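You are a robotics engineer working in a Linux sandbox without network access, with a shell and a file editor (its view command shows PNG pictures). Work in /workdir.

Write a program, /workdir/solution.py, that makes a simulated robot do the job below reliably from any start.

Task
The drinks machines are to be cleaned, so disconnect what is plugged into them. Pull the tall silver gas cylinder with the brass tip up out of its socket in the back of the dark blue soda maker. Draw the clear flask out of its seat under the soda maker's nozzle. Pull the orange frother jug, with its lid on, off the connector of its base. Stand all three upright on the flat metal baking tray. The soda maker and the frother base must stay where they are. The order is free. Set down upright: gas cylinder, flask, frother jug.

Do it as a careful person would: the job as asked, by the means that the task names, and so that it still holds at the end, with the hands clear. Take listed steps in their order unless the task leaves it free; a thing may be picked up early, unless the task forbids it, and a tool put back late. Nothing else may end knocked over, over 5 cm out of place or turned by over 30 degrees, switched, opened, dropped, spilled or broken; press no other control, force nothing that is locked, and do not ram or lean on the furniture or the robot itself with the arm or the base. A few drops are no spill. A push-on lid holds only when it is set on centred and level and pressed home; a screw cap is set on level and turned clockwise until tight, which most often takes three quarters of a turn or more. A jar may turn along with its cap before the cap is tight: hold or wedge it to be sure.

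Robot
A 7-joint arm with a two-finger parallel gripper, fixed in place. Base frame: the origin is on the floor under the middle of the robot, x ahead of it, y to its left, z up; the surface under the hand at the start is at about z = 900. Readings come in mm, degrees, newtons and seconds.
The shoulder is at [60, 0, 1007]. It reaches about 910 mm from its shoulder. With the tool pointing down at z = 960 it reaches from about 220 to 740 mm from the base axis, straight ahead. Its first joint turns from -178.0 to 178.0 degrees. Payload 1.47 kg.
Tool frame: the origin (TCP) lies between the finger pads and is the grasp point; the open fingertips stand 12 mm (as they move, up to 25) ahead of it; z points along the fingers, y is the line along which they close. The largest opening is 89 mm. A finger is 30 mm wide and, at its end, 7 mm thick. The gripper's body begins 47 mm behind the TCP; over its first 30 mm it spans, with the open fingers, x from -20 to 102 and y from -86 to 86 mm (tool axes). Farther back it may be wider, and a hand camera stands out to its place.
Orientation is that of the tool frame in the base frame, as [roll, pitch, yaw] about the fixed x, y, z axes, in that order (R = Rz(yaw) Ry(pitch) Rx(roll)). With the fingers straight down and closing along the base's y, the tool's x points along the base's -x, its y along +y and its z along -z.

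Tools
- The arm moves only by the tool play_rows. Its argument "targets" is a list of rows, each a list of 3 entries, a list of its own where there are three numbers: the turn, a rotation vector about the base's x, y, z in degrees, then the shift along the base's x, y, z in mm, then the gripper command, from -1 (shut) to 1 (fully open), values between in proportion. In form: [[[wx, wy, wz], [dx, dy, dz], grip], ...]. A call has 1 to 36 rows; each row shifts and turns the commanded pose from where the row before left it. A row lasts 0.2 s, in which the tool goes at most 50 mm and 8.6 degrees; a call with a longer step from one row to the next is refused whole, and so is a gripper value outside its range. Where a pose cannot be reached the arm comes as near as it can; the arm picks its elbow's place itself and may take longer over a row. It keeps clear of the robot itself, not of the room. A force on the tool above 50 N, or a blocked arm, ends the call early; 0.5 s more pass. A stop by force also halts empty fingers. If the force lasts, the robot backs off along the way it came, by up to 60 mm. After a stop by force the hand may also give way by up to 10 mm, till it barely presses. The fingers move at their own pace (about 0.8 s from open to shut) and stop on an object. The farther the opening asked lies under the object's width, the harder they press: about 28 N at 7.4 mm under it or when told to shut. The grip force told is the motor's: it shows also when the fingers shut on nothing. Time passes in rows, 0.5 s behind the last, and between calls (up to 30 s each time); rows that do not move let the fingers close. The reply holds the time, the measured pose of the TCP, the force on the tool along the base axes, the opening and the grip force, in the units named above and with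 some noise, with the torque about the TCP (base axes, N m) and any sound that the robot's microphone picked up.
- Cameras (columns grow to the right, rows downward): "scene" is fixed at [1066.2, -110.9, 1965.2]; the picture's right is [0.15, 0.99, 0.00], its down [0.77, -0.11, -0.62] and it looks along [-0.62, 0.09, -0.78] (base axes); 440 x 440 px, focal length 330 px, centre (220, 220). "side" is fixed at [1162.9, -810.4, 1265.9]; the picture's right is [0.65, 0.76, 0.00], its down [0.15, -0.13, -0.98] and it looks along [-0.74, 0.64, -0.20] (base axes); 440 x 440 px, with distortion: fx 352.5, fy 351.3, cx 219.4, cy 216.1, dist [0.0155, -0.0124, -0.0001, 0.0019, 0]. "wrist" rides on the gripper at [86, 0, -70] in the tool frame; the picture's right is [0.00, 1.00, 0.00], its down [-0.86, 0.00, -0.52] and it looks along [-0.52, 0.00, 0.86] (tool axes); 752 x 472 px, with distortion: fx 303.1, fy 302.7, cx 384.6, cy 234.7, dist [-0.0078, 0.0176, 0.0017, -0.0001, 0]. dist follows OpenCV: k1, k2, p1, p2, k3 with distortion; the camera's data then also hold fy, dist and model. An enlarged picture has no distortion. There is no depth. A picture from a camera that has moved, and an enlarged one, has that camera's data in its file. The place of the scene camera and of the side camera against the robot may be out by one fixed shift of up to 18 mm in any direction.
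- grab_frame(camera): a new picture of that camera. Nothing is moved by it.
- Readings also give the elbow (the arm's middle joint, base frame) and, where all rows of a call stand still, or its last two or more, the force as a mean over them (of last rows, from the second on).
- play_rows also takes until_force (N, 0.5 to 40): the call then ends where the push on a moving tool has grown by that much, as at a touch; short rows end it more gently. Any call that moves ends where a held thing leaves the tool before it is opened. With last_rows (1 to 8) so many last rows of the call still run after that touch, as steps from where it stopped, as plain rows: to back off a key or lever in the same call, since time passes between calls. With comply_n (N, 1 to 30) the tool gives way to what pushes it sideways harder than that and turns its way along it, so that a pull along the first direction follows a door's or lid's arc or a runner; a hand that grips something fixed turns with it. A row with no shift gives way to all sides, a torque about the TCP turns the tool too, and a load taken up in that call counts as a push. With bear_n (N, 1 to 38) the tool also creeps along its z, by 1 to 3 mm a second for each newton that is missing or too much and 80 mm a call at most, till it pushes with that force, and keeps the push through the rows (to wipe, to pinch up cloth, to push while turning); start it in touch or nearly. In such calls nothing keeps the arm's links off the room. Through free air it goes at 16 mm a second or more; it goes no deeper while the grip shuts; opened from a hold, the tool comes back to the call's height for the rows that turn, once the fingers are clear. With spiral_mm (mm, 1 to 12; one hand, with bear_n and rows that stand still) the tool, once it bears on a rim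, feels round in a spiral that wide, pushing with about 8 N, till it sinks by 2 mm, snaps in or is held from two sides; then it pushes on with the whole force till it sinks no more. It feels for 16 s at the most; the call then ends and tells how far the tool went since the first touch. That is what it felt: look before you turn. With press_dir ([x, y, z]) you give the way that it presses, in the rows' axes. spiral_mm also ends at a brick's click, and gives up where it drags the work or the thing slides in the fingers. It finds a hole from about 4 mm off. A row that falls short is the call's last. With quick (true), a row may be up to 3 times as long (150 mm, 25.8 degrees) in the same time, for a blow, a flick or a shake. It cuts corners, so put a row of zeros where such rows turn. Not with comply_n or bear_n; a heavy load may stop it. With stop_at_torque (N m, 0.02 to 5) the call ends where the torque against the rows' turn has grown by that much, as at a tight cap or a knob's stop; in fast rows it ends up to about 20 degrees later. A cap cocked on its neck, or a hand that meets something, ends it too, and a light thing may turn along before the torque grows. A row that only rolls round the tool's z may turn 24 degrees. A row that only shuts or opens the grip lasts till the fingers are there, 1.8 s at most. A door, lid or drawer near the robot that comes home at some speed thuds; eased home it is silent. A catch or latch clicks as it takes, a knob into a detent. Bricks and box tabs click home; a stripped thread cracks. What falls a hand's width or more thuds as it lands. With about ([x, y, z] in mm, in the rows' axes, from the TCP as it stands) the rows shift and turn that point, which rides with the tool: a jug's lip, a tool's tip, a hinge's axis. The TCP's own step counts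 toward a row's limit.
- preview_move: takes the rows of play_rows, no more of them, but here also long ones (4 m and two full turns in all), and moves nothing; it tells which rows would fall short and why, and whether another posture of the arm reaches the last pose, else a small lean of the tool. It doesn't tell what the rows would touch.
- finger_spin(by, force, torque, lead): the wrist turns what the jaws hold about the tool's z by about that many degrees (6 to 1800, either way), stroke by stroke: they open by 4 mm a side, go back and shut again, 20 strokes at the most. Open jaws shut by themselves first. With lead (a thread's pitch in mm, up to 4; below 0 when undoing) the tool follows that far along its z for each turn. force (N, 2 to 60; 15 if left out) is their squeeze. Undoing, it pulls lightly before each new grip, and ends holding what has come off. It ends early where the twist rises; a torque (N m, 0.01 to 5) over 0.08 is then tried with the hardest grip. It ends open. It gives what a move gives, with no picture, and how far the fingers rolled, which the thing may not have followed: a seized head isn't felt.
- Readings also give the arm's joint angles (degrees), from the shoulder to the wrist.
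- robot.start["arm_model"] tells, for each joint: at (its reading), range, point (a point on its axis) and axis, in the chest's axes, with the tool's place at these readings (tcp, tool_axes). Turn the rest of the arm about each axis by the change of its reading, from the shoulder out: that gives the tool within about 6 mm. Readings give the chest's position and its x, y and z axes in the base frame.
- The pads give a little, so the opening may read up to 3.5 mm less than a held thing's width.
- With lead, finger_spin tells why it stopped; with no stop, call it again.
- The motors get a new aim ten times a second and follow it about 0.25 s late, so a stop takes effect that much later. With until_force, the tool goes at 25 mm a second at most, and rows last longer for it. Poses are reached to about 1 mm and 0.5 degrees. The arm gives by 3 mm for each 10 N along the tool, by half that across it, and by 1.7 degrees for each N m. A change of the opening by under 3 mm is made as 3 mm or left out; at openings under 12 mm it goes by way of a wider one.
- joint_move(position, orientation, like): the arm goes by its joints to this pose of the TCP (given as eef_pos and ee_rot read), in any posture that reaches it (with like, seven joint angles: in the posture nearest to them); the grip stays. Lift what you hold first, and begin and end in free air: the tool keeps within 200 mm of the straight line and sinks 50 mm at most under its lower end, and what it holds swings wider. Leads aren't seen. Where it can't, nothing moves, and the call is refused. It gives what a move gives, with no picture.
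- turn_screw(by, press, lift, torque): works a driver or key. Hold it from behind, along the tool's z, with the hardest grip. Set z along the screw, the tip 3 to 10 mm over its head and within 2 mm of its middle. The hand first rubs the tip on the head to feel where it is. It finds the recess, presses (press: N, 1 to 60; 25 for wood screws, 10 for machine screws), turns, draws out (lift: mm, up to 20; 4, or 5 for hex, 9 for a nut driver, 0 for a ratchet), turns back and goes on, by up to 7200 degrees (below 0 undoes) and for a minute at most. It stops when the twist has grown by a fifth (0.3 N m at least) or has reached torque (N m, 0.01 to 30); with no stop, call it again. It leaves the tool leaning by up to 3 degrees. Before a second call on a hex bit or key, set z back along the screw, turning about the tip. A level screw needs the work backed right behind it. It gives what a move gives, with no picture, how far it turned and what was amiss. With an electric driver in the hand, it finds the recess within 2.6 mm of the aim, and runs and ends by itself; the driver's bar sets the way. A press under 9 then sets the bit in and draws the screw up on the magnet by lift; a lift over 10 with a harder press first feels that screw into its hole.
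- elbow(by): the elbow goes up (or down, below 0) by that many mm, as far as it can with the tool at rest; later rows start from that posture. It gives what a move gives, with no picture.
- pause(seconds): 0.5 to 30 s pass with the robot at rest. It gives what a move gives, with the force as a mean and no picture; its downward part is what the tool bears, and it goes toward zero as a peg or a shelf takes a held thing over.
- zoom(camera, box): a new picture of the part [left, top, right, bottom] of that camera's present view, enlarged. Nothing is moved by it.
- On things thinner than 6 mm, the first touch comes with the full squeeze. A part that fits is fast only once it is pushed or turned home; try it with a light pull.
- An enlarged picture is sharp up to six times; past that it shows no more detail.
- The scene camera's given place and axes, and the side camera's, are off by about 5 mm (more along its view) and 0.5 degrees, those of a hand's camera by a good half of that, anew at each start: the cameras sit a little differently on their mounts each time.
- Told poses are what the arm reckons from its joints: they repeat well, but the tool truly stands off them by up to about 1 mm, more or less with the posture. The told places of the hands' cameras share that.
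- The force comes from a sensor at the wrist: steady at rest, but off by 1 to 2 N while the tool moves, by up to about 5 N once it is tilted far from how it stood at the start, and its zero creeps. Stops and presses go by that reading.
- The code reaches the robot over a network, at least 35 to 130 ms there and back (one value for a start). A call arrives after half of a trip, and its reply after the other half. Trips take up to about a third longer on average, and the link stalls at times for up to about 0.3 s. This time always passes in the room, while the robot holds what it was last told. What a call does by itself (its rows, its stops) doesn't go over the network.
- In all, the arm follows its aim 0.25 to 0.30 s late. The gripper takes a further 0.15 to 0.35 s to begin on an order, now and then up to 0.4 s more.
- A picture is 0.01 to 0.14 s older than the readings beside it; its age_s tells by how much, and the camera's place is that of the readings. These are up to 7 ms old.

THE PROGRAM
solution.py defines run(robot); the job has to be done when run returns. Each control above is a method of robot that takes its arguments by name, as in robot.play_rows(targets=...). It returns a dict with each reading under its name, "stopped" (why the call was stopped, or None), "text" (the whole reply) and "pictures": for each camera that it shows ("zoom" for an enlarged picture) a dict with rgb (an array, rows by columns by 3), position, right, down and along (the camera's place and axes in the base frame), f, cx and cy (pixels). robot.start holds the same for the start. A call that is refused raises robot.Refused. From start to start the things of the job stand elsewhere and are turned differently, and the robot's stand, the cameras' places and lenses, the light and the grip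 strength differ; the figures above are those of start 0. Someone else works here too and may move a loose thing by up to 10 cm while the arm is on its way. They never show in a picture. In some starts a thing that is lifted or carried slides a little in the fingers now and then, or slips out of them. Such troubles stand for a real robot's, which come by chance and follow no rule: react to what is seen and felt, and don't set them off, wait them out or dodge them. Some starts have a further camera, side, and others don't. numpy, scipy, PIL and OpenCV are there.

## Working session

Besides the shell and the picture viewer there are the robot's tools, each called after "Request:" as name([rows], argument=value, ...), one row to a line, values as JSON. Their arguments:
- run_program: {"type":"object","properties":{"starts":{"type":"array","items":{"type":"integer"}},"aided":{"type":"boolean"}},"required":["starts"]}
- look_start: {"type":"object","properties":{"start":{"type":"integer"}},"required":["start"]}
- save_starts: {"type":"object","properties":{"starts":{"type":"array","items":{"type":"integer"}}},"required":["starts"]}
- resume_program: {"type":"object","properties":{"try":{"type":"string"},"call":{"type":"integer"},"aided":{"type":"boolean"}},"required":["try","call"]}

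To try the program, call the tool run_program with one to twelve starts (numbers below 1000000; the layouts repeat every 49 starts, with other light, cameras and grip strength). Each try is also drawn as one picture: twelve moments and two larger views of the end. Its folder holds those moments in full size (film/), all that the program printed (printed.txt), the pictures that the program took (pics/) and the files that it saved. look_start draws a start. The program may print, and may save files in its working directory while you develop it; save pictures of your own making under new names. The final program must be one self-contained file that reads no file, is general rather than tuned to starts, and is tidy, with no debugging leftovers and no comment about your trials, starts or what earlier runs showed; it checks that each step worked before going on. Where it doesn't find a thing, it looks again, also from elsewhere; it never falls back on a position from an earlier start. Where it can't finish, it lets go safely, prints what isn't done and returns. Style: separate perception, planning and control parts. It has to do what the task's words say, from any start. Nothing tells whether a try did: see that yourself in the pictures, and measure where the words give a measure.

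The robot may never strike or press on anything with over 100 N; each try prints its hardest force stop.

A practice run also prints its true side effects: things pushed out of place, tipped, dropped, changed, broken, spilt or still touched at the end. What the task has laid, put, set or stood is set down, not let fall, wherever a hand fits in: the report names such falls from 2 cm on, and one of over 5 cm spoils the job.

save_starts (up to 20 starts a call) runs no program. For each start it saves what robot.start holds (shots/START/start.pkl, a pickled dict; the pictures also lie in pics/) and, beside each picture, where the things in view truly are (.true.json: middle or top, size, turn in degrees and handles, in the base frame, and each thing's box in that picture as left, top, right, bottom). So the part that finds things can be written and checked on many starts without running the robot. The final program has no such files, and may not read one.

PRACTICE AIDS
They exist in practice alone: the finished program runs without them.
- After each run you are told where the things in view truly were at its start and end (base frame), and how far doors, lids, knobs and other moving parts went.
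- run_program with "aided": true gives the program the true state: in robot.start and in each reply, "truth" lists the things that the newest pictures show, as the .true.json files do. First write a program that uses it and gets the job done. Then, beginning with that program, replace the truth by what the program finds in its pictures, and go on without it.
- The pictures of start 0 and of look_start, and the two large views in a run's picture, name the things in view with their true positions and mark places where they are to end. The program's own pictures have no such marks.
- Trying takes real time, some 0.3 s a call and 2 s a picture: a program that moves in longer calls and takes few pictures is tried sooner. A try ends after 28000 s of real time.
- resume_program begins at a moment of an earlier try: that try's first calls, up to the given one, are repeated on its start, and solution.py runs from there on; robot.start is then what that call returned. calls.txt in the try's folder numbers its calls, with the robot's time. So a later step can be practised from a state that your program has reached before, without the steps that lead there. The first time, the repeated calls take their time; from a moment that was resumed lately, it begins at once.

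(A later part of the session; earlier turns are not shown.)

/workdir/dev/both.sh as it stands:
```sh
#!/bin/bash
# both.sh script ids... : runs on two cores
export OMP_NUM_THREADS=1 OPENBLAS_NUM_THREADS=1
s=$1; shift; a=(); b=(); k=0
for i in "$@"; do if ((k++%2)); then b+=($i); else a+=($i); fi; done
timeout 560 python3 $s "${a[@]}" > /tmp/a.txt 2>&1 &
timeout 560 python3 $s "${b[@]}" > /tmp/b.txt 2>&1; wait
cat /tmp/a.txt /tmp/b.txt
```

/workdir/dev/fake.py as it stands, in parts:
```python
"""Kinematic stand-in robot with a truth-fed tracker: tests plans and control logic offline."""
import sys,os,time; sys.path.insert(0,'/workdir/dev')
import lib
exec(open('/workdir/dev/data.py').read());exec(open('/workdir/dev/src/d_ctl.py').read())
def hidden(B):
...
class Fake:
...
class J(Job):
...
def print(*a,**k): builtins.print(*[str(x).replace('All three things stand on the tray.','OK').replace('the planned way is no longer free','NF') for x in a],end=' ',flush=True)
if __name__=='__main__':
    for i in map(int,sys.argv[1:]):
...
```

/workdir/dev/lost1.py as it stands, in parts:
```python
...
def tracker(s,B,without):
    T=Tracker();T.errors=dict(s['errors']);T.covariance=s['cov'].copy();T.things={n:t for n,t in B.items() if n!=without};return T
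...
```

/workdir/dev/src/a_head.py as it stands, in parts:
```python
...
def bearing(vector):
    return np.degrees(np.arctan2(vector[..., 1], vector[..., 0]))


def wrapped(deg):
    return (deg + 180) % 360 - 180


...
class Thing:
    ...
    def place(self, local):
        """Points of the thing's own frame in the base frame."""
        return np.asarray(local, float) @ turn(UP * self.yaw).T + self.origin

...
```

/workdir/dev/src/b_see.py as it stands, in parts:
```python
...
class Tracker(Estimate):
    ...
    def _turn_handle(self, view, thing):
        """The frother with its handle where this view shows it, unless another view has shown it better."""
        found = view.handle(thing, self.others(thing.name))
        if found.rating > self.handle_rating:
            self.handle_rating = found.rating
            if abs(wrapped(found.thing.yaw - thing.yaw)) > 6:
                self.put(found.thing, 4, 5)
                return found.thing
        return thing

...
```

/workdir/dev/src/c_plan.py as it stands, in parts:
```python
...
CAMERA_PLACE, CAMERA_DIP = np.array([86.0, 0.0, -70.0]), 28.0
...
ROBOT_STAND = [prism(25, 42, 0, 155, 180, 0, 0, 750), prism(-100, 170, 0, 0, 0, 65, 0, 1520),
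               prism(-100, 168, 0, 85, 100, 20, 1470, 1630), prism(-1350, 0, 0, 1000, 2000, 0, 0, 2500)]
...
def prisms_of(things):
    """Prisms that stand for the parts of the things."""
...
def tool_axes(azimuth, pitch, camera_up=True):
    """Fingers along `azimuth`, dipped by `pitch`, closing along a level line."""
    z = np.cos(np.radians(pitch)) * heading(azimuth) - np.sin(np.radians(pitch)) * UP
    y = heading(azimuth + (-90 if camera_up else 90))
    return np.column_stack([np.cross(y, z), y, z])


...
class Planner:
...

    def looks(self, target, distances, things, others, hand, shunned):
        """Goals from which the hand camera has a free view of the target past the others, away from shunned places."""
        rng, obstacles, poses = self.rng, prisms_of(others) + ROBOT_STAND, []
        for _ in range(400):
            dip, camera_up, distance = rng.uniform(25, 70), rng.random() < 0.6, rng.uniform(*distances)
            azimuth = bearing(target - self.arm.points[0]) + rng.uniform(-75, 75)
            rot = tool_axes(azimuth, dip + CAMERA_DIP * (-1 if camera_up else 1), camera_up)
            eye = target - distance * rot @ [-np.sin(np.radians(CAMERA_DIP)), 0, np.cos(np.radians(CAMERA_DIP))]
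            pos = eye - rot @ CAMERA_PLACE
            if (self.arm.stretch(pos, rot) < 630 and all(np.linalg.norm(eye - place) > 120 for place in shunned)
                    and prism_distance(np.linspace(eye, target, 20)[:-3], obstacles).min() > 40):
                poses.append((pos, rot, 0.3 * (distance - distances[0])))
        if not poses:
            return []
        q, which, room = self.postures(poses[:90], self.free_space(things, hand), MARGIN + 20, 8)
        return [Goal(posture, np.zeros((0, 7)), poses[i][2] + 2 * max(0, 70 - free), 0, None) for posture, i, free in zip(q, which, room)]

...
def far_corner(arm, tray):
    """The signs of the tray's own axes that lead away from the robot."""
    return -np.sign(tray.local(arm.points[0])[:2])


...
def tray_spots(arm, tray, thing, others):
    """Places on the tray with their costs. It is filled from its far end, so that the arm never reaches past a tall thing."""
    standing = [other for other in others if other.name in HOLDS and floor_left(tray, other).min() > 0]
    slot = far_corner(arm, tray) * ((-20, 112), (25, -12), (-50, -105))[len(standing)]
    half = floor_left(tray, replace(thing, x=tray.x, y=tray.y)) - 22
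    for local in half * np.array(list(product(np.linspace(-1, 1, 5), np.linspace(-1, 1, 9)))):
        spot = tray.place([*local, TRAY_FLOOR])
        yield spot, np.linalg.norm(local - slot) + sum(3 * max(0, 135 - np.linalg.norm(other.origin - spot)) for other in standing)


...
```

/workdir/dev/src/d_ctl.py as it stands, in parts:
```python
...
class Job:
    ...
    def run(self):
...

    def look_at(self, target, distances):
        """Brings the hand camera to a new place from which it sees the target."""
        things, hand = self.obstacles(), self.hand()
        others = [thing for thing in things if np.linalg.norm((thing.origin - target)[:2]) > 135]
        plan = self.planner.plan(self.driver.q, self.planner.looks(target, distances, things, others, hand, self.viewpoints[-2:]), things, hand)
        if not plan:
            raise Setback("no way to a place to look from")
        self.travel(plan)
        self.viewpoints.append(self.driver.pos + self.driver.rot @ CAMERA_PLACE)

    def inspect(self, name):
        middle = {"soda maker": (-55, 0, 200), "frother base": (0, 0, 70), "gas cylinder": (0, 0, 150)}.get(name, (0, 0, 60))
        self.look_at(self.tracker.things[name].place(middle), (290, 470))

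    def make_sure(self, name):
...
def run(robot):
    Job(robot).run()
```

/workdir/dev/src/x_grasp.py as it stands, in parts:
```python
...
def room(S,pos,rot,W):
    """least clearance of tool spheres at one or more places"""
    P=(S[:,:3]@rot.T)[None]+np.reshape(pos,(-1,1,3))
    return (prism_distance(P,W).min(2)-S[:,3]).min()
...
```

```bash
cd /workdir && grep -v "see " runs/021_start21/printed.txt | grep -B14 -A14 "== put_back" | cut -c1-220; echo ------; grep -v "see " runs/021_start26/printed.txt | sed -n '/fetch gas/,$p' | sed -n '/== grip/,$p' | cut -c1-200; grep HELD runs/021_start21/printed.txt
```

```text
  PLAN 41 goals mmmem [ 494. -375. 1105.] az-11 p-5 o62 c20 4s
  PLAN 7 goals mm [ 342.  338. 1123.] az-36 p-0 o62 c40 2s
  PLAN 46 goals mmmem [ 494. -404. 1106.] az-26 p-0 o62 c31 3s
  CHOSEN ('[ 342.  338. 1123.] az-36 p-0 o62 c40', 262, '[ 494. -404. 1106.] az-26 p-0 o62 c31', 306) 52s
 #69 rows3 [0 0 0] [0 0 0]  t235.0 [251.5, 429.3, 1134.1] F [0.2, -0.2, -0.1] T [0.05, -0.01, 0.06] w 61.9 0.0  
 #70 rows7 [-2 67  6] [-18  25 -22]  t237.1 [248.3, 495.9, 1140.0] F [0.1, -0.2, 0.1] T [0.03, 0.02, 0.04] w 61.9 0.0  
 #71 rows13 [  26 -125  -17] [-46 -52 -13]  t240.3 [274.9, 370.7, 1123.4] F [0.2, -0.1, 0.1] T [0.05, 0.02, 0.02] w 61.9 0.0  
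 #74 rows4 [ 41 -14   0] [0 0 0]  t243.7 [316.3, 356.1, 1122.7] F [0.0, -0.4, 0.2] T [0.06, 0.03, 0.07] w 61.9 0.0  
 #77 rows9 [ 26 -18   0] [0 0 0]  t247.1 [341.9, 339.4, 1123.6] F [0.1, -0.3, 0.2] T [0.06, 0.03, 0.06] w 61.9 0.1  
== grip [1005s]
 #80 pause  t249.0 [341.7, 339.6, 1123.5] F [0.1, -0.3, 0.2] T [0.06, 0.01, 0.07] w 61.9 0.2  
 #81 rows3 [0 0 0] [0 0 0]  t250.8 [342.1, 339.4, 1123.7] F [-0.1, -0.4, 0.0] T [0.05, -0.02, 0.06] w 44.3 27.8  
 #82 rows4 [ 0 -1 14] [0 0 0]  t252.8 [342.5, 337.9, 1138.0] F [-0.1, 0.1, 1.4] T [0.08, -0.01, 0.11] w 42.1 26.4  
 #83 pause  t253.9 [342.5, 337.9, 1138.0] F [0.1, 0.2, 2.4] T [0.06, -0.02, 0.1] w 42.1 27.0  
== put_back [1022s]
== lower [1022s]
 #84 pause  t255.0 [342.5, 337.9, 1138.0] F [0.1, 0.4, 2.7] T [0.09, -0.02, 0.09] w 42.1 26.7  
 #85 rows3 [0 0 0] [0 0 0]  t256.8 [342.5, 337.8, 1137.6] F [-0.1, -0.4, 0.1] T [0.04, 0.01, 0.08] w 62.3 0.1  
Setback: the flask hasn't come off its seat.
 #86 rows3 [-26  18 -15] [0 0 0]  t258.7 [315.8, 355.8, 1122.4] F [0.2, -0.6, 0.2] T [0.05, 0.02, 0.08] w 62.3 0.0  
 #87 rows4 [-41  15   1] [0 1 0]  t261.1 [275.0, 371.4, 1124.1] F [0.1, -0.4, 0.1] T [0.05, 0.0, 0.07] w 62.3 0.0  
 #88 rows6 [-53 -50 -16] [0 0 0]  t264.7 [221.6, 320.7, 1108.0] F [-0.1, -0.2, -0.2] T [0.03, -0.03, 0.07] w 62.3 0.0  
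== inspect soda maker [1043s]
  PLAN 16 goals mmm  4s
 #89 rows7 [ -16 -136   42] [ 16  -5 -35]  t268.4 [206.0, 184.1, 1149.8] F [-0.1, -0.1, 0.0] T [0.05, 0.01, 0.04] w 62.3 0.1  
 #90 rows10 [  69 -198  117] [ 3 45 29]  t271.1 [275.7, -14.5, 1266.7] F [0.1, 0.0, 0.2] T [0.05, 0.04, 0.02] w 62.3 0.0  
 #91 rows13 [ 94 213  30] [ 62  19 -38]  t274.3 [369.4, 198.6, 1297.1] F [0.2, -0.2, -0.2] T [0.04, 0.02, 0.02] w 62.3 0.0  
== inspect soda maker [1068s]
  PLAN 14 goals m  0s
------
== grip [945s]
 #103 pause  t301.9 [389.5, 301.8, 1071.0] F [-0.4, 0.0, 0.2] T [0.03, 0.0, 0.03] w 76.0 0.1  
 #104 rows3 [0 0 0] [0 0 0]  t303.8 [389.5, 301.7, 1071.1] F [0.6, 1.7, 0.3] T [0.11, -0.05, 0.09] w 59.7 27.8  
 #105 rows17 [ 0  0 62] [0 0 0]  t307.8 [389.8, 301.7, 1132.4] F [-0.4, -0.4, -9.0] T [0.1, 0.05, 0.06] w 59.7 27.7  
 #106 pause  t308.9 [389.8, 301.7, 1132.3] F [-0.3, -0.4, -9.1] T [0.09, 0.04, 0.06] w 59.7 28.1  
 #107 rows7 [-86 -11   1] [  0   0 -14]  t313.1 [303.5, 290.9, 1133.8] F [-0.2, -0.4, -8.5] T [0.18, 0.07, 0.05] w 59.7 27.6  
 #108 rows11 [ -7  -5 139] [0 0 0]  t315.9 [296.4, 285.8, 1272.7] F [-0.2, -0.2, -8.7] T [0.13, 0.05, 0.03] w 59.7 28.0  
== deliver [983s]
 #109 rows16 [  -1 -432  230] [0 0 0]  t320.0 [295.1, -146.7, 1501.9] F [0.4, -0.3, -8.8] T [0.14, 0.07, -0.03] w 59.3 27.2  
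 #110 rows12 [ 123 -333 -133] [ 0  0 28]  t323.1 [418.6, -480.0, 1367.6] F [-0.1, -0.3, -9.1] T [0.06, 0.06, 0.04] w 59.3 26.9  
 #111 elbow 135.6759576934843 t324.8 [417.5, -480.1, 1366.9] F [-0.4, 0.0, -9.2] T [0.04, 0.06, 0.0] w 59.3 26.8  
 #112 rows8 [  30  202 -113] [ 0  0 36]  t327.2 [446.8, -278.0, 1255.6] F [-0.4, -0.6, -9.0] T [0.03, 0.09, 0.07] w 59.3 27.2  
   HELD [  4.  -0. -14.] tilt 7 yaw 63
 #115 rows6 [  0   0 -77] [0 0 0]  t331.9 [447.7, -278.5, 1178.6] F [0.0, 0.1, -9.2] T [0.0, 0.09, -0.02] w 59.3 27.4  
   HELD [  4.  -1. -14.] tilt 7 yaw 63
== lower [1034s]
 #118 pause  t334.3 [447.4, -278.2, 1178.7] F [0.0, 0.0, -9.1] T [0.0, 0.09, 0.0] w 59.3 27.0  
 #119 rows26 [  0   0 -66] [0 0 0]  t340.1 [447.6, -277.7, 1112.7] F [0.2, 0.0, -9.0] T [0.0, 0.11, 0.0] w 59.3 26.9  
 #120 rows26 [  0   0 -66] [0 0 0]  t343.5 [448.3, -278.4, 1072.8] F [0.2, 0.1, -7.4] T [-0.03, 0.02, -0.04] w 59.3 27.0 STOP stopped in row 14: the force on the tool changed by as much as was asked; 
 #121 rows2 [ 0  0 -1] [0 0 0]  t344.6 [447.8, -278.2, 1072.8] F [0.6, -0.4, -6.0] T [-0.06, -0.04, 0.0] w 59.3 27.3  
 #122 pause  t345.7 [447.8, -278.2, 1072.8] F [0.5, -0.6, -5.5] T [-0.04, -0.07, 0.02] w 59.3 27.0  
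 #123 rows2 [ 0  0 -1] [0 0 0]  t346.7 [447.3, -278.2, 1072.8] F [0.8, -0.8, -2.3] T [-0.06, -0.03, 0.02] w 59.3 26.8  
 #124 pause  t347.8 [447.3, -278.3, 1072.8] F [0.9, -0.7, -0.8] T [-0.03, -0.08, 0.02] w 59.3 27.0  
 #125 rows2 [ 0  0 -1] [0 0 0]  t348.9 [447.3, -278.3, 1072.7] F [0.7, -0.4, 2.6] T [-0.02, -0.02, 0.01] w 59.3 26.6  
 #126 pause  t350.0 [447.3, -278.3, 1072.7] F [0.6, -0.5, 2.6] T [-0.01, -0.04, 0.04] w 59.3 27.2  
   HELD [  5.   0. -14.] tilt 8 yaw 63
 #129 rows3 [0 0 0] [0 0 0]  t353.4 [447.8, -278.3, 1072.7] F [-0.3, -0.3, -0.1] T [0.02, -0.03, 0.03] w 75.6 0.0  
   TRUTH gas cylinder [465.0, -282.0, 1058.0] 63.0 -> [474.0, -276.0, 1057.0] 63.0 tilt 1
 #130 rows4 [-39   0  10] [0 0 0]  t355.7 [408.3, -278.1, 1080.7] F [-0.3, -0.8, 0.0] T [0.03, -0.01, 0.11] w 75.6 0.1  
   TRUTH gas cylinder [474.0, -276.0, 1057.0] 63.0 -> [471.0, -279.0, 1057.0] 63.0 tilt 1
 #131 rows3 [-21 -18   2] [0 0 0]  t357.5 [386.4, -295.8, 1082.7] F [0.2, -0.3, 0.6] T [0.01, 0.08, 0.04] w 75.6 0.0  
== inspect tray [1120s]
  PLAN 68 goals m  0s
 #134 rows6 [  11 -172   63] [-5 21 25]  t361.6 [398.9, -468.0, 1146.4] F [0.2, 0.2, -0.1] T [-0.02, 0.0, -0.02] w 75.6 0.0  
All three things stand on the tray.
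END 1131s                                                                                                                                                                                               
   HELD [ 23. -55. -26.] tilt 14 yaw 109
   HELD [ 26. -54. -27.] tilt 16 yaw 112
   HELD [ 27. -54. -26.] tilt 16 yaw 113
   HELD [ 4.  0. -3.] tilt 1 yaw 81
   HELD [ 4.  0. -3.] tilt 0 yaw 81
   HELD [ 4.  0. -2.] tilt 0 yaw 81
   HELD [  9.  -0. -95.] tilt 1 yaw -167
   HELD [  9.  -1. -96.] tilt 1 yaw -168
   HELD [  9.  -1. -96.] tilt 1 yaw -168
   HELD [  9.  -1. -95.] tilt 1 yaw -168
```

```bash
cd /workdir && cp -r dev/src dev/src_bak4 && python3 - <<'E'
import re
p='dev/src/c_plan.py';s=open(p).read()
s=s.replace('''    def looks(self, target, distances, things, others, hand, shunned):
        """Goals from which the hand camera has a free view of the target past the others, away from shunned places."""
        rng, obstacles, poses = self.rng, prisms_of(others) + ROBOT_STAND, []
        for _ in range(400):
            dip, camera_up, distance = rng.uniform(25, 70), rng.random() < 0.6, rng.uniform(*distances)
            azimuth = bearing(target - self.arm.points[0]) + rng.uniform(-75, 75)
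            rot = tool_axes(azimuth, dip + CAMERA_DIP * (-1 if camera_up else 1), camera_up)
''','''    def looks(self, target, distances, blind, things, hand, shunned):
        """Goals from which the hand camera has a free view of the target, not along a blind bearing nor from a shunned place."""
        others = [thing for thing in things if np.linalg.norm((thing.origin - target)[:2]) > 135]
        rng, obstacles, poses = self.rng, prisms_of(others) + ROBOT_STAND, []
        for azimuth in bearing(target - self.arm.points[0]) + rng.uniform(-75, 75, 500):
            if any(abs(wrapped(azimuth - along)) < 45 for along in blind):
                continue
            dip, camera_up, distance = rng.uniform(25, 70), rng.random() < 0.6, rng.uniform(*distances)
            rot = tool_axes(azimuth, dip + CAMERA_DIP * (-1 if camera_up else 1), camera_up)
''')
s=s.replace('''    slot = far_corner(arm, tray) * ((-20, 112), (25, -12), (-50, -105))[len(standing)]
''','''    rank = 0 if thing.name == "frother jug" else 1 + sum(other.name != "frother jug" for other in standing)
    slot = far_corner(arm, tray) * ((-20, 112), (25, -12), (-50, -105))[rank]
''')
s=s.replace('''It is filled from its far end, so that the arm never reaches past a tall thing."""''','''It is filled from its far end, which is kept for the jug as that needs the most room."""''')
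open(p,'w').write(s)
p='dev/src/d_ctl.py';s=open(p).read()
s=s.replace('''    def look_at(self, target, distances):
        """Brings the hand camera to a new place from which it sees the target."""
        things, hand = self.obstacles(), self.hand()
        others = [thing for thing in things if np.linalg.norm((thing.origin - target)[:2]) > 135]
        plan = self.planner.plan(self.driver.q, self.planner.looks(target, distances, things, others, hand, self.viewpoints[-2:]), things, hand)
''','''    def look_at(self, target, distances, blind=()):
        """Brings the hand camera to a new place from which it sees the target."""
        things, hand = self.obstacles(), self.hand()
        goals = self.planner.looks(target, distances, blind, things, hand, self.viewpoints[-2:])
        plan = self.planner.plan(self.driver.q, goals, things, hand)
''')
s=s.replace('''        self.look_at(self.tracker.things[name].place(middle), (290, 470))
''','''        thing = self.tracker.things[name]
        handle_behind = [thing.yaw] if "frother jug" in (name, *thing.seated) else []
        self.look_at(thing.place(middle), (290, 470), handle_behind)
''')
open(p,'w').write(s)
p='dev/src/b_see.py';s=open(p).read()
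s=s.replace("if found.rating > self.handle_rating:","if found.rating > max(self.handle_rating, self.GOOD):")
open(p,'w').write(s)
E
grep -h "see wrist" runs/0{18,19,20,21}_start*/printed.txt | grep -oE "base [0-9.]+/-?[0-9.]+/d[0-9]+ .*h[0-9.]+" | awk '{split($2,a,"/"); h=substr($NF,2); y=a[2]<0?-a[2]:a[2]; if (h>0) print h, (y>8?"WRONG":"ok")}' | sort | uniq | awk '{printf "%s:%s ",$1,$2}'; echo; for n in 18 19 20 21; do for d in runs/0${n}_start*; do awk '/== fetch/{t=$3} /HELD/{l[t]=$0} END{for(k in l){match(l[k],/tilt [0-9]+/); printf "%s=%s ",k,substr(l[k],RSTART+5,RLENGTH-5)}}' $d/printed.txt; done; done | tr ' ' '\n' | sort -t= -k1,1 -k2,2n | awk -F= '{a[$1]=a[$1]" "$2} END{for(k in a)print k,a[k]}'
```

```text
0.00:WRONG 0.00:ok 0.29:WRONG 0.31:WRONG 0.32:WRONG 0.36:WRONG 0.37:ok 0.38:ok 0.39:WRONG 0.52:ok 0.53:ok 0.56:ok 0.59:WRONG 0.60:ok 0.64:ok 0.68:ok 0.69:ok 0.70:ok 0.71:ok 0.72:ok 0.73:ok 0.74:ok 0.75:ok 0.76:ok 0.77:ok 0.78:ok 0.79:ok 0.80:ok 0.83:ok 0.84:ok 
frother  0 0 1 1 1 1 1 1 1 1 1 1 1 2 2 2 3 5 6 7 7 8 8 9 9 10 11 12 14 16 17
flask  0 0 0 0 0 0 0 0 0 0 0 0 0 0 0 0 0 0 0 0 0 0 1 1 1 1 2 2 3 3 4 6 11
gas  0 0 0 0 0 0 0 0 0 0 0 0 0 0 0 0 0 0 0 0 1 1 1 1 1 2 2 2 2 3 3 8
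```

```bash
cd /workdir && grep -H "see wrist" runs/0{18,19,20,21}_start*/printed.txt | grep "h0.59" | cut -c1-220 | head -5; cat > dev/juglast.py <<'E'
import sys; sys.path.insert(0,'/workdir/dev')
src=open('/workdir/dev/fake.py').read().replace("if __name__=='__main__':","if 0:");exec(src)
for i in map(int,sys.argv[1:]):
    print(f'{i:2d}');j=J(Fake(i));j.tries['frother jug']=4;j.run();builtins.print()
E
dev/both.sh dev/juglast.py 22 0 3 5 10 15 | cut -c1-600
```

```text
runs/018_start12/printed.txt:   see wrist aker,base | tray 4.0/0.1/d2 ress 2.6/0.2/d2 aker 2.6/0.2/d2 base 31.4/23.3/d5 h0.59
22 <669+500> | lask z100 o88.5 rel-140 p10 49s 1937mm h16 k16 [43+1] <449+186> | nder z150 o70 rel-45 p8 47s 927mm h22 k17 [19+0] <556+396> |  jug z78 o26 rel-98 p34 46s 1690mm h12(rail,hand,[439, 534, 1016]) k26 [23+1] OK 
 3 <980+352> | lask z100 o88.5 rel115 p20dn 49s 1607mm h7(spinner,hand,L[650, 278, 1148]) k19 [72+1] <620+315> | nder z150 o76 rel10 p15 58s 1575mm h38 k24 [31+1] <726+369> |  jug z78 o26 rel-97 p32 40s 1813mm h8(rail,hand,[489, 634, 1015]) k50 [32+0] OK 
10 <670+389> | lask z100 o88.5 rel115 p15dn 45s 1766mm h15(plate,hand,[611, 319, 1021]) k11 [45+0] <393+230> | nder z150 o76 rel0 p15 50s 1175mm h30 k30 [21+0] <665+377> |  jug z78 o28 rel-93 p32 42s 1764mm h6(rail,hand,[531, 633, 1020]) k20 [12+0] OK 
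 0 <326+340> | lask z100 o88.5 rel115 p14 49s 1717mm h24 k22 [25+0] <457+197> | nder z150 o76 rel5 p15 57s 1210mm h35 k35 [19+0] <587+340> |  jug z78 o28 rel-97 p34 40s 1754mm h11(rail,hand,[536, 535, 1018]) k24 [21+0] OK 
 5 <366+215> | lask z100 o88.5 rel170 p14 44s 1564mm h9(rail,hand,[411, 342, 1021]) k32 [20+0] <644+458> | nder z195 o70 rel-55 p0dn 55s 1949mm h26 k27 [38+1] <958+356> |  jug z78 o28 rel-95 p34 49s 1919mm h11(rail,hand,[536, 583, 1018]) k20 [38+1] OK 
15 <421+344> | lask z100 o88.5 rel-120 p10 45s 1917mm h27 k27 [30+1] <587+211> | nder z150 o70 rel-40 p15 53s 1158mm h21 k10 [36+0] <696+428> |  jug z78 o28 rel-95 p34 46s 1874mm h11(rail,hand,[436, 633, 1018]) k6 [33+1] OK 
```

```bash
cd /workdir && grep -E "see|==|Setb" runs/018_start12/printed.txt | grep -B6 -A8 "h0.59" | cut -c1-170 | head -30; for d in runs/0{19,20,21}_start*; do grep -E "see|== grip" $d/printed.txt | grep -B1 "== grip" | grep see | head -1 | grep -oE "(base|jug) [0-9.]+/-?[0-9.]+" ; done | awk '{printf "%s ",$2}'
```

```text
   see wrist tray,ress,aker | tray 2.6/-0.1/d4 ress 3.8/-0.0/d4 aker 3.0/-0.1/d4 base 2.7/72.1/d6 h0.00
== inspect tray [19s]
   see scene tray,ress,aker,base | tray 2.7/-0.1/d4 ress 3.7/-0.0/d4 aker 3.1/-0.1/d4 base 2.6/72.1/d5 h0.00
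   see wrist tray | tray 4.3/0.1/d3 ress 3.1/0.2/d3 aker 3.2/0.0/d3 base 2.1/72.2/d5 h0.00
== inspect frother base [63s]
   see scene tray,ress,aker,base | tray 4.4/0.1/d3 ress 3.2/0.2/d3 aker 3.4/0.0/d3 base 2.3/72.2/d4 h0.00
   see wrist aker,base | tray 4.0/0.1/d2 ress 2.6/0.2/d2 aker 2.6/0.2/d2 base 31.4/23.3/d5 h0.59
== inspect frother base [103s]
   see scene tray,ress,aker,base | tray 4.0/0.0/d2 ress 2.7/0.2/d2 aker 2.8/0.1/d2 base 29.2/22.6/d4 h0.59
   see wrist base | tray 4.0/0.0/d2 ress 2.7/0.2/d2 aker 2.8/0.1/d2 base 5.0/-0.4/d3 h0.77
== fetch frother jug [129s]
   see scene tray,ress,aker,base | tray 2.3/-0.0/d1 ress 0.9/0.1/d1 aker 1.5/0.1/d1 base 2.8/-0.4/d2 h0.77
   see wrist aker,base | tray 2.0/-0.0/d1 ress 0.6/0.1/d1 aker 1.5/0.0/d1 base 2.2/-0.4/d2 h0.77
   see scene tray,ress,aker,base | tray 2.0/-0.0/d1 ress 0.5/0.1/d1 aker 1.5/0.0/d1 base 2.1/-0.5/d1 h0.77
   see wrist base | tray 2.0/-0.0/d1 ress 0.6/0.1/d1 aker 1.5/0.0/d1 base 2.2/-0.1/d1 h0.77
   see scene tray,ress,aker,base | tray 2.0/-0.0/d1 ress 0.6/0.1/d1 aker 1.6/0.0/d1 base 2.2/-0.1/d1 h0.77
   see wrist base | tray 2.0/-0.0/d1 ress 0.6/0.1/d1 aker 1.6/0.0/d1 base 2.2/0.0/d1 h0.77
1.9/0.2 1.4/0.5 2.0/-0.4 2.0/1.1 0.9/-0.2 1.1/0.0 0.5/-0.2 0.4/-0.2 1.1/0.1 1.8/0.2 0.9/-0.4 2.8/-0.1 1.2/-0.0 2.3/-4.7 0.9/0.2 0.5/0.1 1.0/-0.3 1.1/-0.3 1.0/0.4 0.5/-0.3 0.7/-0.1 1.0/0.4 0.5/0.0 2.3/-0.0 0.9/0.5 1.6/-0.7 1.6/0.8 0.3/-0.3 2.3/0.3 0.9/1.1 
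```

```bash
cd /workdir && grep -h DEV runs/0{19,20,21}_start*/printed.txt | sort -k2,2nr | head -14 | cut -c1-220; sed -n 1,325p dev/src/c_plan.py
```

```text
   DEV 79mm part1.0 dq [-16, -11, -24, -1, 40, 14, -2] q0 [-118.9, -34.1, 44.8, 40.2, 99.3, 57.7, -65.0] mv [0.0, 0.0, 0.0, 0.0, 0.0, 0.0, 13.9]
   DEV 51mm part1.0 dq [-8, 7, -2, 1, 9, -9, -3] q0 [31.7, -38.2, -9.7, 125.6, 49.0, 29.0, -57.6] mv [0.0, 0.0, 0.0, 0.0, 0.0, 0.0, -153.4]
   DEV 39mm part1.0 dq [9, -1, -3, 0, -3, 7, 1] q0 [82.4, -57.6, -10.0, 143.3, -85.9, 147.2, 98.5] mv [0.0, 0.0, 0.0, 0.0, 0.0, 0.0, 6.2]
   DEV 38mm part1.0 dq [-9, 1, 0, 1, 4, -5, -5] q0 [68.6, -58.1, -5.8, 115.6, -18.7, 90.6, 7.5] mv [0.0, 0.0, 0.0, 0.0, 0.0, 0.0, -21.3]
   DEV 37mm part1.0 dq [-7, 3, -2, 0, 5, 7, 0] q0 [83.9, -59.3, -10.8, 128.5, 105.2, -70.2, -118.1] mv [-27.2, -348.6, -10.0, -0.2, 0.0, -41.4, 0.0]
   DEV 37mm part1.0 dq [7, -1, 0, -1, -8, 2, 6] q0 [79.2, -104.8, -7.5, 153.6, -40.4, 68.4, 30.5] mv [0.0, 0.0, 0.0, 0.0, 0.0, 0.0, 18.4]
   DEV 35mm part1.0 dq [-10, 5, 23, -1, -17, 6, 4] q0 [38.7, 31.6, 73.2, 46.4, -76.0, 48.2, 35.9] mv [0.0, 0.0, 0.0, 0.0, 0.0, 0.0, 14.9]
   DEV 33mm part1.0 dq [-9, -1, 4, 1, 6, -3, -5] q0 [43.8, -47.0, 13.2, 115.7, -8.3, 64.9, -131.1] mv [0.0, 0.0, 0.0, 0.0, 0.0, 0.0, 9.0]
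   DEV 32mm part1.0 dq [-6, 1, -1, 1, 4, -5, -3] q0 [78.0, -92.9, -8.2, 152.8, -51.3, 63.9, 38.4] mv [0.0, 0.0, 0.0, 0.0, 0.0, 0.0, -7.2]
   DEV 31mm part1.0 dq [-8, 4, -6, 1, 12, -5, -2] q0 [19.2, -12.5, -66.4, 49.1, -23.6, 89.2, 41.2] mv [0.0, 0.0, 0.0, 0.0, 0.0, 0.0, -17.2]
   DEV 30mm part1.0 dq [-11, -2, 9, 1, 7, -4, -5] q0 [49.9, -31.4, 21.5, 137.3, -37.9, 33.5, 110.5] mv [0.0, 0.0, 0.0, 0.0, 0.0, 0.0, 6.3]
   DEV 30mm part1.0 dq [-4, 5, -3, -1, 7, -3, 5] q0 [79.1, -57.2, -8.8, 143.4, -84.9, 144.5, 98.3] mv [-281.8, -531.5, 32.2, 0.1, -0.0, -62.8, 0.0]
   DEV 29mm part1.0 dq [5, -1, 0, 0, -6, 0, 5] q0 [57.7, -101.8, -9.9, 155.4, -21.4, 58.1, 14.2] mv [0.0, 0.0, 0.0, 0.0, 0.0, 0.0, 20.4]
   DEV 26mm part1.0 dq [-10, 3, 3, -1, 4, 5, -3] q0 [15.7, -24.0, -23.4, 78.1, 67.1, 157.0, -91.1] mv [0.0, 0.0, 0.0, 0.0, 0.0, 0.0, -10.5]
# =============================================================================
# Planning
# =============================================================================

# Capsules (link, one end, other end, radius) of the arm standing straight up, from the shoulder.
ARM_CAPSULES = [
    (0, (0, 0, -240), (0, 0, -70), 52), (1, (0, 0, 0), (0, 80, 0), 51),
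    (2, (0, 85, 0), (0, 85, 105), 49), (2, (0, 45, 108), (0, 0, 110), 49),
    (2, (0, 0, 165), (0, 0, 165), 48), (3, (15, 0, 215), (15, 0, 215), 50),
    (3, (45, 10, 285), (52, -25, 293), 51), (4, (52, -72, 293), (-25, -72, 390), 49),
    (4, (-25, -35, 392), (-25, 0, 395), 51), (5, (-25, 0, 445), (-25, 0, 495), 45),
    (5, (-25, -35, 540), (-25, -56, 635), 44), (6, (-25, 10, 635), (-25, -20, 635), 48),
    (6, (-65, 0, 632), (-105, 0, 625), 50), (6, (-60, 0, 675), (-101, 0, 675), 45),
    (6, (-101, 0, 715), (-101, 0, 715), 43)]
ELBOW_STRAIGHT = 28.0
CAMERA_PLACE, CAMERA_DIP = np.array([86.0, 0.0, -70.0]), 28.0
STOP_COST = 15.0
MARGIN, LEG_MARGIN = 17.0, 9.0


def prism(x, y, yaw, half_x, half_y, radius, foot, top):
    """An upright box with rounded corners; with no half sizes, a round post."""
    return np.array([x, y, np.radians(yaw), half_x, half_y, radius, foot, top], float)


ROBOT_STAND = [prism(25, 42, 0, 155, 180, 0, 0, 750), prism(-100, 170, 0, 0, 0, 65, 0, 1520),
               prism(-100, 168, 0, 85, 100, 20, 1470, 1630), prism(-1350, 0, 0, 1000, 2000, 0, 0, 2500)]


# Things that aren't looked for are taken to fill these blocks: low at the counter's front, higher farther off and at its ends.
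CLUTTER = [prism(1230, 0, 0, 1000, 2000, 0, 0, TABLE + 65), prism(1760, 0, 0, 1000, 2000, 0, 0, TABLE + 180),
           prism(1230, 1610, 0, 1000, 1000, 0, 0, TABLE + 160), prism(1050, -1620, 0, 1000, 1000, 0, 0, TABLE + 130)]


def prisms_of(things):
    """Prisms that stand for the parts of the things."""
    found = []
    for thing in things:
        for part in SHAPES[thing.name]:
            if isinstance(part, Box):
                pieces = [(part.u, (-max(part.half_widths), max(part.half_widths)), 0, part.z)]
            elif isinstance(part, Round):
                rings = np.vstack([np.linspace(a, b, 1 + int(abs(a[1] - b[1]) // 6), endpoint=False)
                                   for a, b in zip(part.profile, part.profile[1:])] + [part.profile[-1]])
                pieces = [((part.u, part.u), (part.v, part.v), (r0 + r1) / 2, (z0, z1))
                          for (z0, r0), (z1, r1) in zip(rings, rings[1:])]
            else:
                ends = np.linspace(part.start, part.end, 2 + int(abs(part.end[2] - part.start[2]) // 80))
                pieces = [((a[0], b[0]), (a[1], b[1]), part.radius, (min(a[2], b[2]) - part.radius, max(a[2], b[2]) + part.radius))
                          for a, b in zip(ends, ends[1:])]
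            for u, v, radius, z in pieces:
                x, y, _ = thing.place([np.mean(u), np.mean(v), 0])
                found.append(prism(x, y, thing.yaw, np.ptp(u) / 2, np.ptp(v) / 2, radius, *(thing.foot + np.array(z))))
    return found


def load_spheres(thing, pos, rot):
    """Rows of (x, y, z, radius) in the tool frame that stand for a thing held with the tool at this pose."""
    rows = []
    for part in SHAPES[thing.name]:
        if isinstance(part, Rod):
            rows += [(*end, part.radius + 2) for end in (part.start, part.end)]
        else:
            heights, radii = np.array(part.profile, float).T
            for z in np.arange(heights[0] + 11, heights[-1], 22):
                radius = np.interp(z, heights, radii) + 1.5
                rows.append((part.u, part.v, np.clip(z, radius - 4, max(heights[-1] - radius + 8, heights[0] + 11)), radius))
    rows = np.array(rows, float)
    return np.column_stack([(thing.place(rows[:, :3]) - pos) @ rot, rows[:, 3]])


def tool_axes(azimuth, pitch, camera_up=True):
    """Fingers along `azimuth`, dipped by `pitch`, closing along a level line."""
    z = np.cos(np.radians(pitch)) * heading(azimuth) - np.sin(np.radians(pitch)) * UP
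    y = heading(azimuth + (-90 if camera_up else 90))
    return np.column_stack([np.cross(y, z), y, z])


def prism_distance(points, prisms):
    """Signed distance of points (..., 3) to each prism: (..., len(prisms))."""
    return paired_distance(points[..., None, :].astype(np.float32), np.asarray(prisms, np.float32))


def paired_distance(points, prisms):
    x, y, yaw, half_x, half_y, radius, foot, top = (prisms[..., k] for k in range(8))
    dx, dy, z, cos, sin = points[..., 0] - x, points[..., 1] - y, points[..., 2], np.cos(yaw), np.sin(yaw)
    level = corner_distance(np.abs(dx * cos + dy * sin) - half_x, np.abs(dy * cos - dx * sin) - half_y)
    return corner_distance(level - radius, np.maximum(z - top, foot - z))


def corner_distance(a, b):
    return np.sqrt(np.maximum(a, 0) ** 2 + np.maximum(b, 0) ** 2) + np.minimum(np.maximum(a, b), 0)


def hand_spheres(opening):
    """Rows of (x, y, z, radius) in the tool frame: palm, camera, the box opposite it, and the fingers."""
    half = opening / 2
    swing = np.arcsin((half - 9) / 55)
    joint, bend = 55 * np.cos(swing) - 91, np.arcsin(35.5 / 55) - swing
    knuckle = (35 + 42.5 * np.cos(bend) - 20 * np.sin(bend), 42.5 * np.sin(bend) + 20 * np.cos(bend) - 91)
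    spheres = [(0, 0, -88, 30), (91, 0, -86, 22), (70, 0, -103, 11), (50, 0, -116, 11), (0, -45, -170, 14)]
    for s in (-1, 1):
        spheres += [(0, s * 26, -88, 30), (0, s * 12, -128, 40), (-44, s * 7, -96, 17), (-44, s * 7, -114, 17)]
        spheres += [(x, s * y, -59, 15) for x in (-10, 10) for y in (6, 18, 30, 40)]
        spheres += [(x, s * (half + 3.5), joint + 56, 4.5) for x in (-11, 0, 11)]
        spheres += [(x, s * (half + 7), joint + z, 7.5) for x in (-9, 9) for z in (43, 27)]
        spheres += [(0, s * (half + 11), joint + 13, 11), (0, s * (half + 26), joint, 11), (0, s * knuckle[0], knuckle[1], 12)]
    return np.array(spheres, float)


class Arm:
    """Kinematics for batches of postures (rows of seven joint angles in degrees)."""

    LEVER = 300.0

    def __init__(self, start):
        model = start["arm_model"]
        chest, rot, shift = np.array(start["chest position"]), np.eye(3), np.zeros(3)
        points, axes = [], []
        for point, axis, angle in zip(model["point"], model["axis"], model["at"]):
            points.append(rot @ point + shift)
            axes.append(rot @ axis / np.linalg.norm(axis))
            undo = turn(-angle * axes[-1])
            rot, shift = undo @ rot, undo @ (shift - points[-1]) + points[-1]
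        self.points, self.axes = np.array(points) + chest, np.array(axes)
        self.tcp = rot @ model["tcp"] + shift + chest
        self.tcp_axes = Rotation.from_matrix(rot @ np.array(model["tool_axes"]).T).as_matrix()
        self.low, self.high = (np.array(model["range"], float) + [10, -10]).T
        self.low[3] = ELBOW_STRAIGHT
        self.twists = np.zeros((7, 4, 4))
        self.twists[:, :3, :3] = [np.cross(np.eye(3), axis) for axis in self.axes]
        self.twists[:, :3, 3] = np.cross(self.points, self.axes)
        self.twists2 = self.twists @ self.twists
        links, spheres = [], []
        for link, a, b, radius in ARM_CAPSULES:
            for centre in np.linspace(a, b, int(np.ceil(np.linalg.norm(np.subtract(a, b)) / 45)) + 1):
                links.append(link)
                spheres.append([*(centre + self.points[0]), radius])
        self.sphere_links, self.spheres = np.array(links), np.array(spheres)

    def links(self, q):
        """Turn and shift of every link from where it lies in the upright posture."""
        angle = np.radians(np.atleast_2d(q)).T[:, :, None, None]
        frames = np.empty((8, angle.shape[1], 4, 4))
        frames[0], frames[1:] = np.eye(4), np.eye(4) + np.sin(angle) * self.twists[:, None] + (1 - np.cos(angle)) * self.twists2[:, None]
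        for j in range(2, 8):
            frames[j] = frames[j - 1] @ frames[j]
        return frames[..., :3, :3].swapaxes(0, 1), frames[..., :3, 3].swapaxes(0, 1)

    def tool(self, q, links=None):
        rot, shift = links or self.links(q)
        return rot[:, 7] @ self.tcp + shift[:, 7], rot[:, 7] @ self.tcp_axes

    def pose(self, q):
        (pos,), (rot,) = self.tool(q)
        return pos, rot

    def _jacobian(self, links, point):
        """Shift of a point (mm) and turn (mm at LEVER) for a radian of each joint: (n, 7, 6)."""
        rot, shift = links
        spin, pivot = np.einsum("njab,kjb->knja", rot[:, :7], (self.axes, self.points))
        lever, ahead, behind = point[:, None] - pivot - shift[:, :7], [1, 2, 0], [2, 0, 1]
        return np.concatenate([spin[..., ahead] * lever[..., behind] - spin[..., behind] * lever[..., ahead], spin * self.LEVER], axis=2)

    def solve(self, seeds, pos, rot, steps=3):
        """The postures that the least joint motion from the seeds leads to, and which of them reach the pose."""
        q = np.array(seeds, float).reshape(-1, 7)
        for step in range(steps + 1):
            links = self.links(q)
            at, axes = self.tool(q, links)
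            error = np.hstack([pos - at, np.radians(turn_between(axes, rot)) * self.LEVER])
            miss = np.linalg.norm(error, axis=1)
            if step == steps or miss.max() < 0.1:
                return q, miss < 0.5
            jac, damping = self._jacobian(links, at), (10 + 2 * miss)[:, None, None] * np.eye(6)
            move = np.degrees(jac @ np.linalg.solve(jac.transpose(0, 2, 1) @ jac + damping, error[..., None]))[..., 0]
            move *= np.minimum(1, 30 / (np.abs(move).max(axis=1, keepdims=True) + 1e-9))
            q = np.clip(q + move, self.low, self.high)

    def play(self, q):
        """How far the postures are from the nearest limit kept to, in degrees."""
        return np.minimum(q - self.low, self.high - q).min(axis=1)

    def bulk(self, q, hand):
        """Rows of (x, y, z, radius): the spheres of the arm and the hand in one posture."""
        (rot,), (shift,) = self.links(q)
        pos, axes = self.pose(q)
        centres = (rot[self.sphere_links] @ self.spheres[:, :3, None])[..., 0] + shift[self.sphere_links]
        return np.column_stack([np.vstack([centres, hand[:, :3] @ axes.T + pos]), np.r_[self.spheres[:, 3], hand[:, 3]]])

    def stretch(self, pos, rot):
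        """The least distance from the shoulder to the wrist with the tool at these places."""
        offset = self.tcp - self.points[5]
        along, to_axis = offset[2], np.linalg.norm(offset[:2])
        way = pos - along * rot[:, 2] - self.points[0]
        ahead = way @ rot[:, 2]
        return np.hypot(ahead, np.sqrt(np.maximum((way ** 2).sum(axis=-1) - ahead ** 2, 0)) - to_axis)

    def elbow(self, q):
        """The elbow's height, the joint motion that lifts it with the tool at rest, and mm gained per degree."""
        rot, shift = links = self.links(q)
        elbow = rot[:, 3] @ self.points[3] + shift[:, 3]
        free = np.linalg.svd(self._jacobian(links, self.tool(q, links)[0]))[0][:, :, 6]
        gain = np.radians((self._jacobian(links, elbow)[:, :3, 2] * free[:, :3]).sum(axis=1))
        return elbow[:, 2], free * np.sign(gain)[:, None], np.abs(gain)


def move_length(moves):
    """Size of moves (rows of shift, turn and elbow rise) in mm, a degree counting as four."""
    return np.maximum(np.linalg.norm(moves[..., :3], axis=-1), 4 * np.linalg.norm(moves[..., 3:6], axis=-1))


def move_between(pos, rot, to_pos, to_rot):
    spin = turn_between(rot, to_rot)
    return np.concatenate([to_pos - pos, spin, np.zeros_like(spin[..., :1])], axis=-1)


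def shift_by(vector):
    return np.r_[vector, np.zeros(4)]


class Space:
    """Clearance of the arm from itself and from obstacles, and of the hand (spheres in the tool frame) from its own.

    `slack` lets the hand come that much nearer than the arm, for the work close to the machines.
    """

    CLUSTER = 8

    def __init__(self, arm, arm_obstacles, hand_obstacles, hand, slack=0.0):
        self.arm = arm
        parts = [arm.spheres[arm.sphere_links == link] for link in range(7)]
        parts.append(np.column_stack([hand[:, :3] @ arm.tcp_axes.T + arm.tcp, hand[:, 3] - slack]))
        clusters = [(link, cluster) for link, part in enumerate(parts) for cluster in self._clusters(part)]
        self.links, spheres = np.array([link for link, _ in clusters]), np.array([cluster for _, cluster in clusters])
        self.centres, self.radii = spheres[..., :3].astype(np.float32), spheres[..., 3].astype(np.float32)
        self.spread = (np.linalg.norm(self.centres - self.centres[:, :1], axis=2) + self.radii).max(axis=1) - self.radii[:, 0]
        self.prisms = np.array([*arm_obstacles, *hand_obstacles, *ROBOT_STAND], np.float32)
        is_hand, index = self.links[:, None] == 7, np.arange(len(self.prisms))
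        for_arm, for_hand = index < len(arm_obstacles), index >= len(arm_obstacles)
        self.meetings = np.nonzero((self.links[:, None] >= 2) & (np.where(is_hand, for_hand, for_arm) | (index >= len(index) - len(ROBOT_STAND))))
        self.pairs = np.nonzero(self.links[:, None] - self.links >= 4 - is_hand)

    def _clusters(self, spheres):
        """Equal groups of spheres that lie close together, each with a central one first."""
        if len(spheres) > self.CLUSTER:
            ordered = spheres[np.argsort(spheres[:, np.ptp(spheres[:, :3], axis=0).argmax()], kind="stable")]
            cut = self.CLUSTER * int(np.ceil(len(spheres) / self.CLUSTER) // 2)
            return self._clusters(ordered[:cut]) + self._clusters(ordered[cut:])
        spans = (np.linalg.norm(spheres[:, None, :3] - spheres[:, :3], axis=2) + spheres[:, 3]).max(axis=1) - spheres[:, 3]
        return [np.resize(spheres[np.argsort(spans)], (self.CLUSTER, 4))]

    def clearance(self, q):
        """The least gap at each posture. A cluster is gone through only where its first sphere comes near that gap."""
        rot, shift = (part[:, self.links].astype(np.float32) for part in self.arm.links(q))
        centres, radii = self.centres @ rot.swapaxes(2, 3) + shift[:, :, None], self.radii
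        (cluster, obstacle), (a, b) = self.meetings, self.pairs
        outer = paired_distance(centres[:, cluster, 0], self.prisms[obstacle]) - radii[cluster, 0]
        inner = np.linalg.norm(centres[:, a, 0] - centres[:, b, 0], axis=2) - radii[a, 0] - radii[b, 0]
        room = np.minimum(outer.min(axis=1), inner.min(axis=1))
        i, k = np.nonzero(outer - self.spread[cluster] < room[:, None])
        np.minimum.at(room, i, (paired_distance(centres[i, cluster[k]], self.prisms[obstacle[k], None]) - radii[cluster[k]]).min(axis=1))
        i, k = np.nonzero(inner - self.spread[a] - self.spread[b] < room[:, None])
        gaps = np.linalg.norm(centres[i, a[k], :, None] - centres[i, b[k], None], axis=3) - radii[a[k], :, None] - radii[b[k], None]
        np.minimum.at(room, i, gaps.min(axis=(1, 2)))
        return room

    def sweep(self, q, moves, margin, leeway=0.0):
        """Predicts straight tool moves and elbow swings from postures, as far as each keeps its margin.

        Gives the postures reached, the part of each move that is made, and a cost that grows with joint
        travel and tightness. A move that begins inside the margin may not come any closer. `leeway`, in mm
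        and degrees, eases the margin and the joints' limits.
        """
        q, moves = np.array(q, float).reshape(-1, 7), np.reshape(moves, (-1, 7))
        pos, rot = self.arm.tool(q)
        stride, rise = 1 / np.ceil(move_length(moves) / 14 + 1e-6), moves[:, 6]
        done, cost, room = np.zeros(len(q)), np.zeros(len(q)), self.clearance(q)
        live = np.arange(len(q))
        while len(live):
            seeds, good, swung = q[live], np.ones(len(live), bool), rise[live] != 0
            if swung.any():
                which = live[swung]
                _, way, gain = self.arm.elbow(q[which])
                stride[which] = np.minimum(7 * gain / np.abs(rise[which]), 1 - done[which])
                seeds[swung] += way * (stride[which] * rise[which] / (gain + 1e-9))[:, None]
                good[swung] = gain > 0.2 / (1 + leeway / 3)
            part = moves[live] * (done[live] + stride[live])[:, None]
            new, solved = self.arm.solve(seeds, pos[live] + part[:, :3], turn(part[:, 3:6]) @ rot[live])
            travel, new_room, play = np.abs(new - q[live]).max(axis=1), self.clearance(new), self.arm.play(new)
            good &= solved & (travel < 9 + leeway) & (new_room >= np.minimum(margin - leeway, room[live] - 0.05))
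            good &= play >= np.minimum(-leeway, self.arm.play(q[live]))
            tight = np.maximum(0, [(50 - new_room) / 20, (17 - new_room) / 2, (8 - play) / 4, travel / 2 - 2.5])
            live = live[good]
            q[live], room[live] = new[good], new_room[good]
            cost[live] += ((1 + travel / 3) * (1 + (tight ** 2).sum(axis=0)))[good]
            done[live] += stride[live]
            live = live[done[live] < 0.9999]
        return q, done.round(3), cost

    def follow(self, q, legs, margin, leeway=0.0):
        """End postures and costs of making moves (n, legs, 7) in turn from n postures; the cost is infinite where one fails."""
        q, total = np.array(q, float).reshape(-1, 7), np.zeros(len(legs))
        for leg in np.swapaxes(legs, 0, 1):
            live = np.isfinite(total) & leg.any(axis=1)
            if live.any():
                q[live], part, cost = self.sweep(q[live], leg[live], margin, leeway)
                total[live] += np.where(part == 1, cost, np.inf)
        return q, total


class Tree:
    """Postures that predicted moves lead to from a set of roots."""

    WEIGHT = np.array([1.0, 1.0, 0.7, 0.8, 0.5, 0.5, 0.35])

    def __init__(self, roots, costs):
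        self.postures, self.costs = np.array(roots, float), np.array(costs, float)
        self.roots, self.paths = list(range(len(roots))), [[] for _ in roots]

    def nearest(self, q):
        """For each posture the node that is near and cheap, and its distance."""
        gaps = np.linalg.norm((q[:, None] - self.postures) * self.WEIGHT, axis=2)
        nodes = np.argmin(gaps + 0.1 * self.costs, axis=1)
        return nodes, gaps[np.arange(len(q)), nodes]
```

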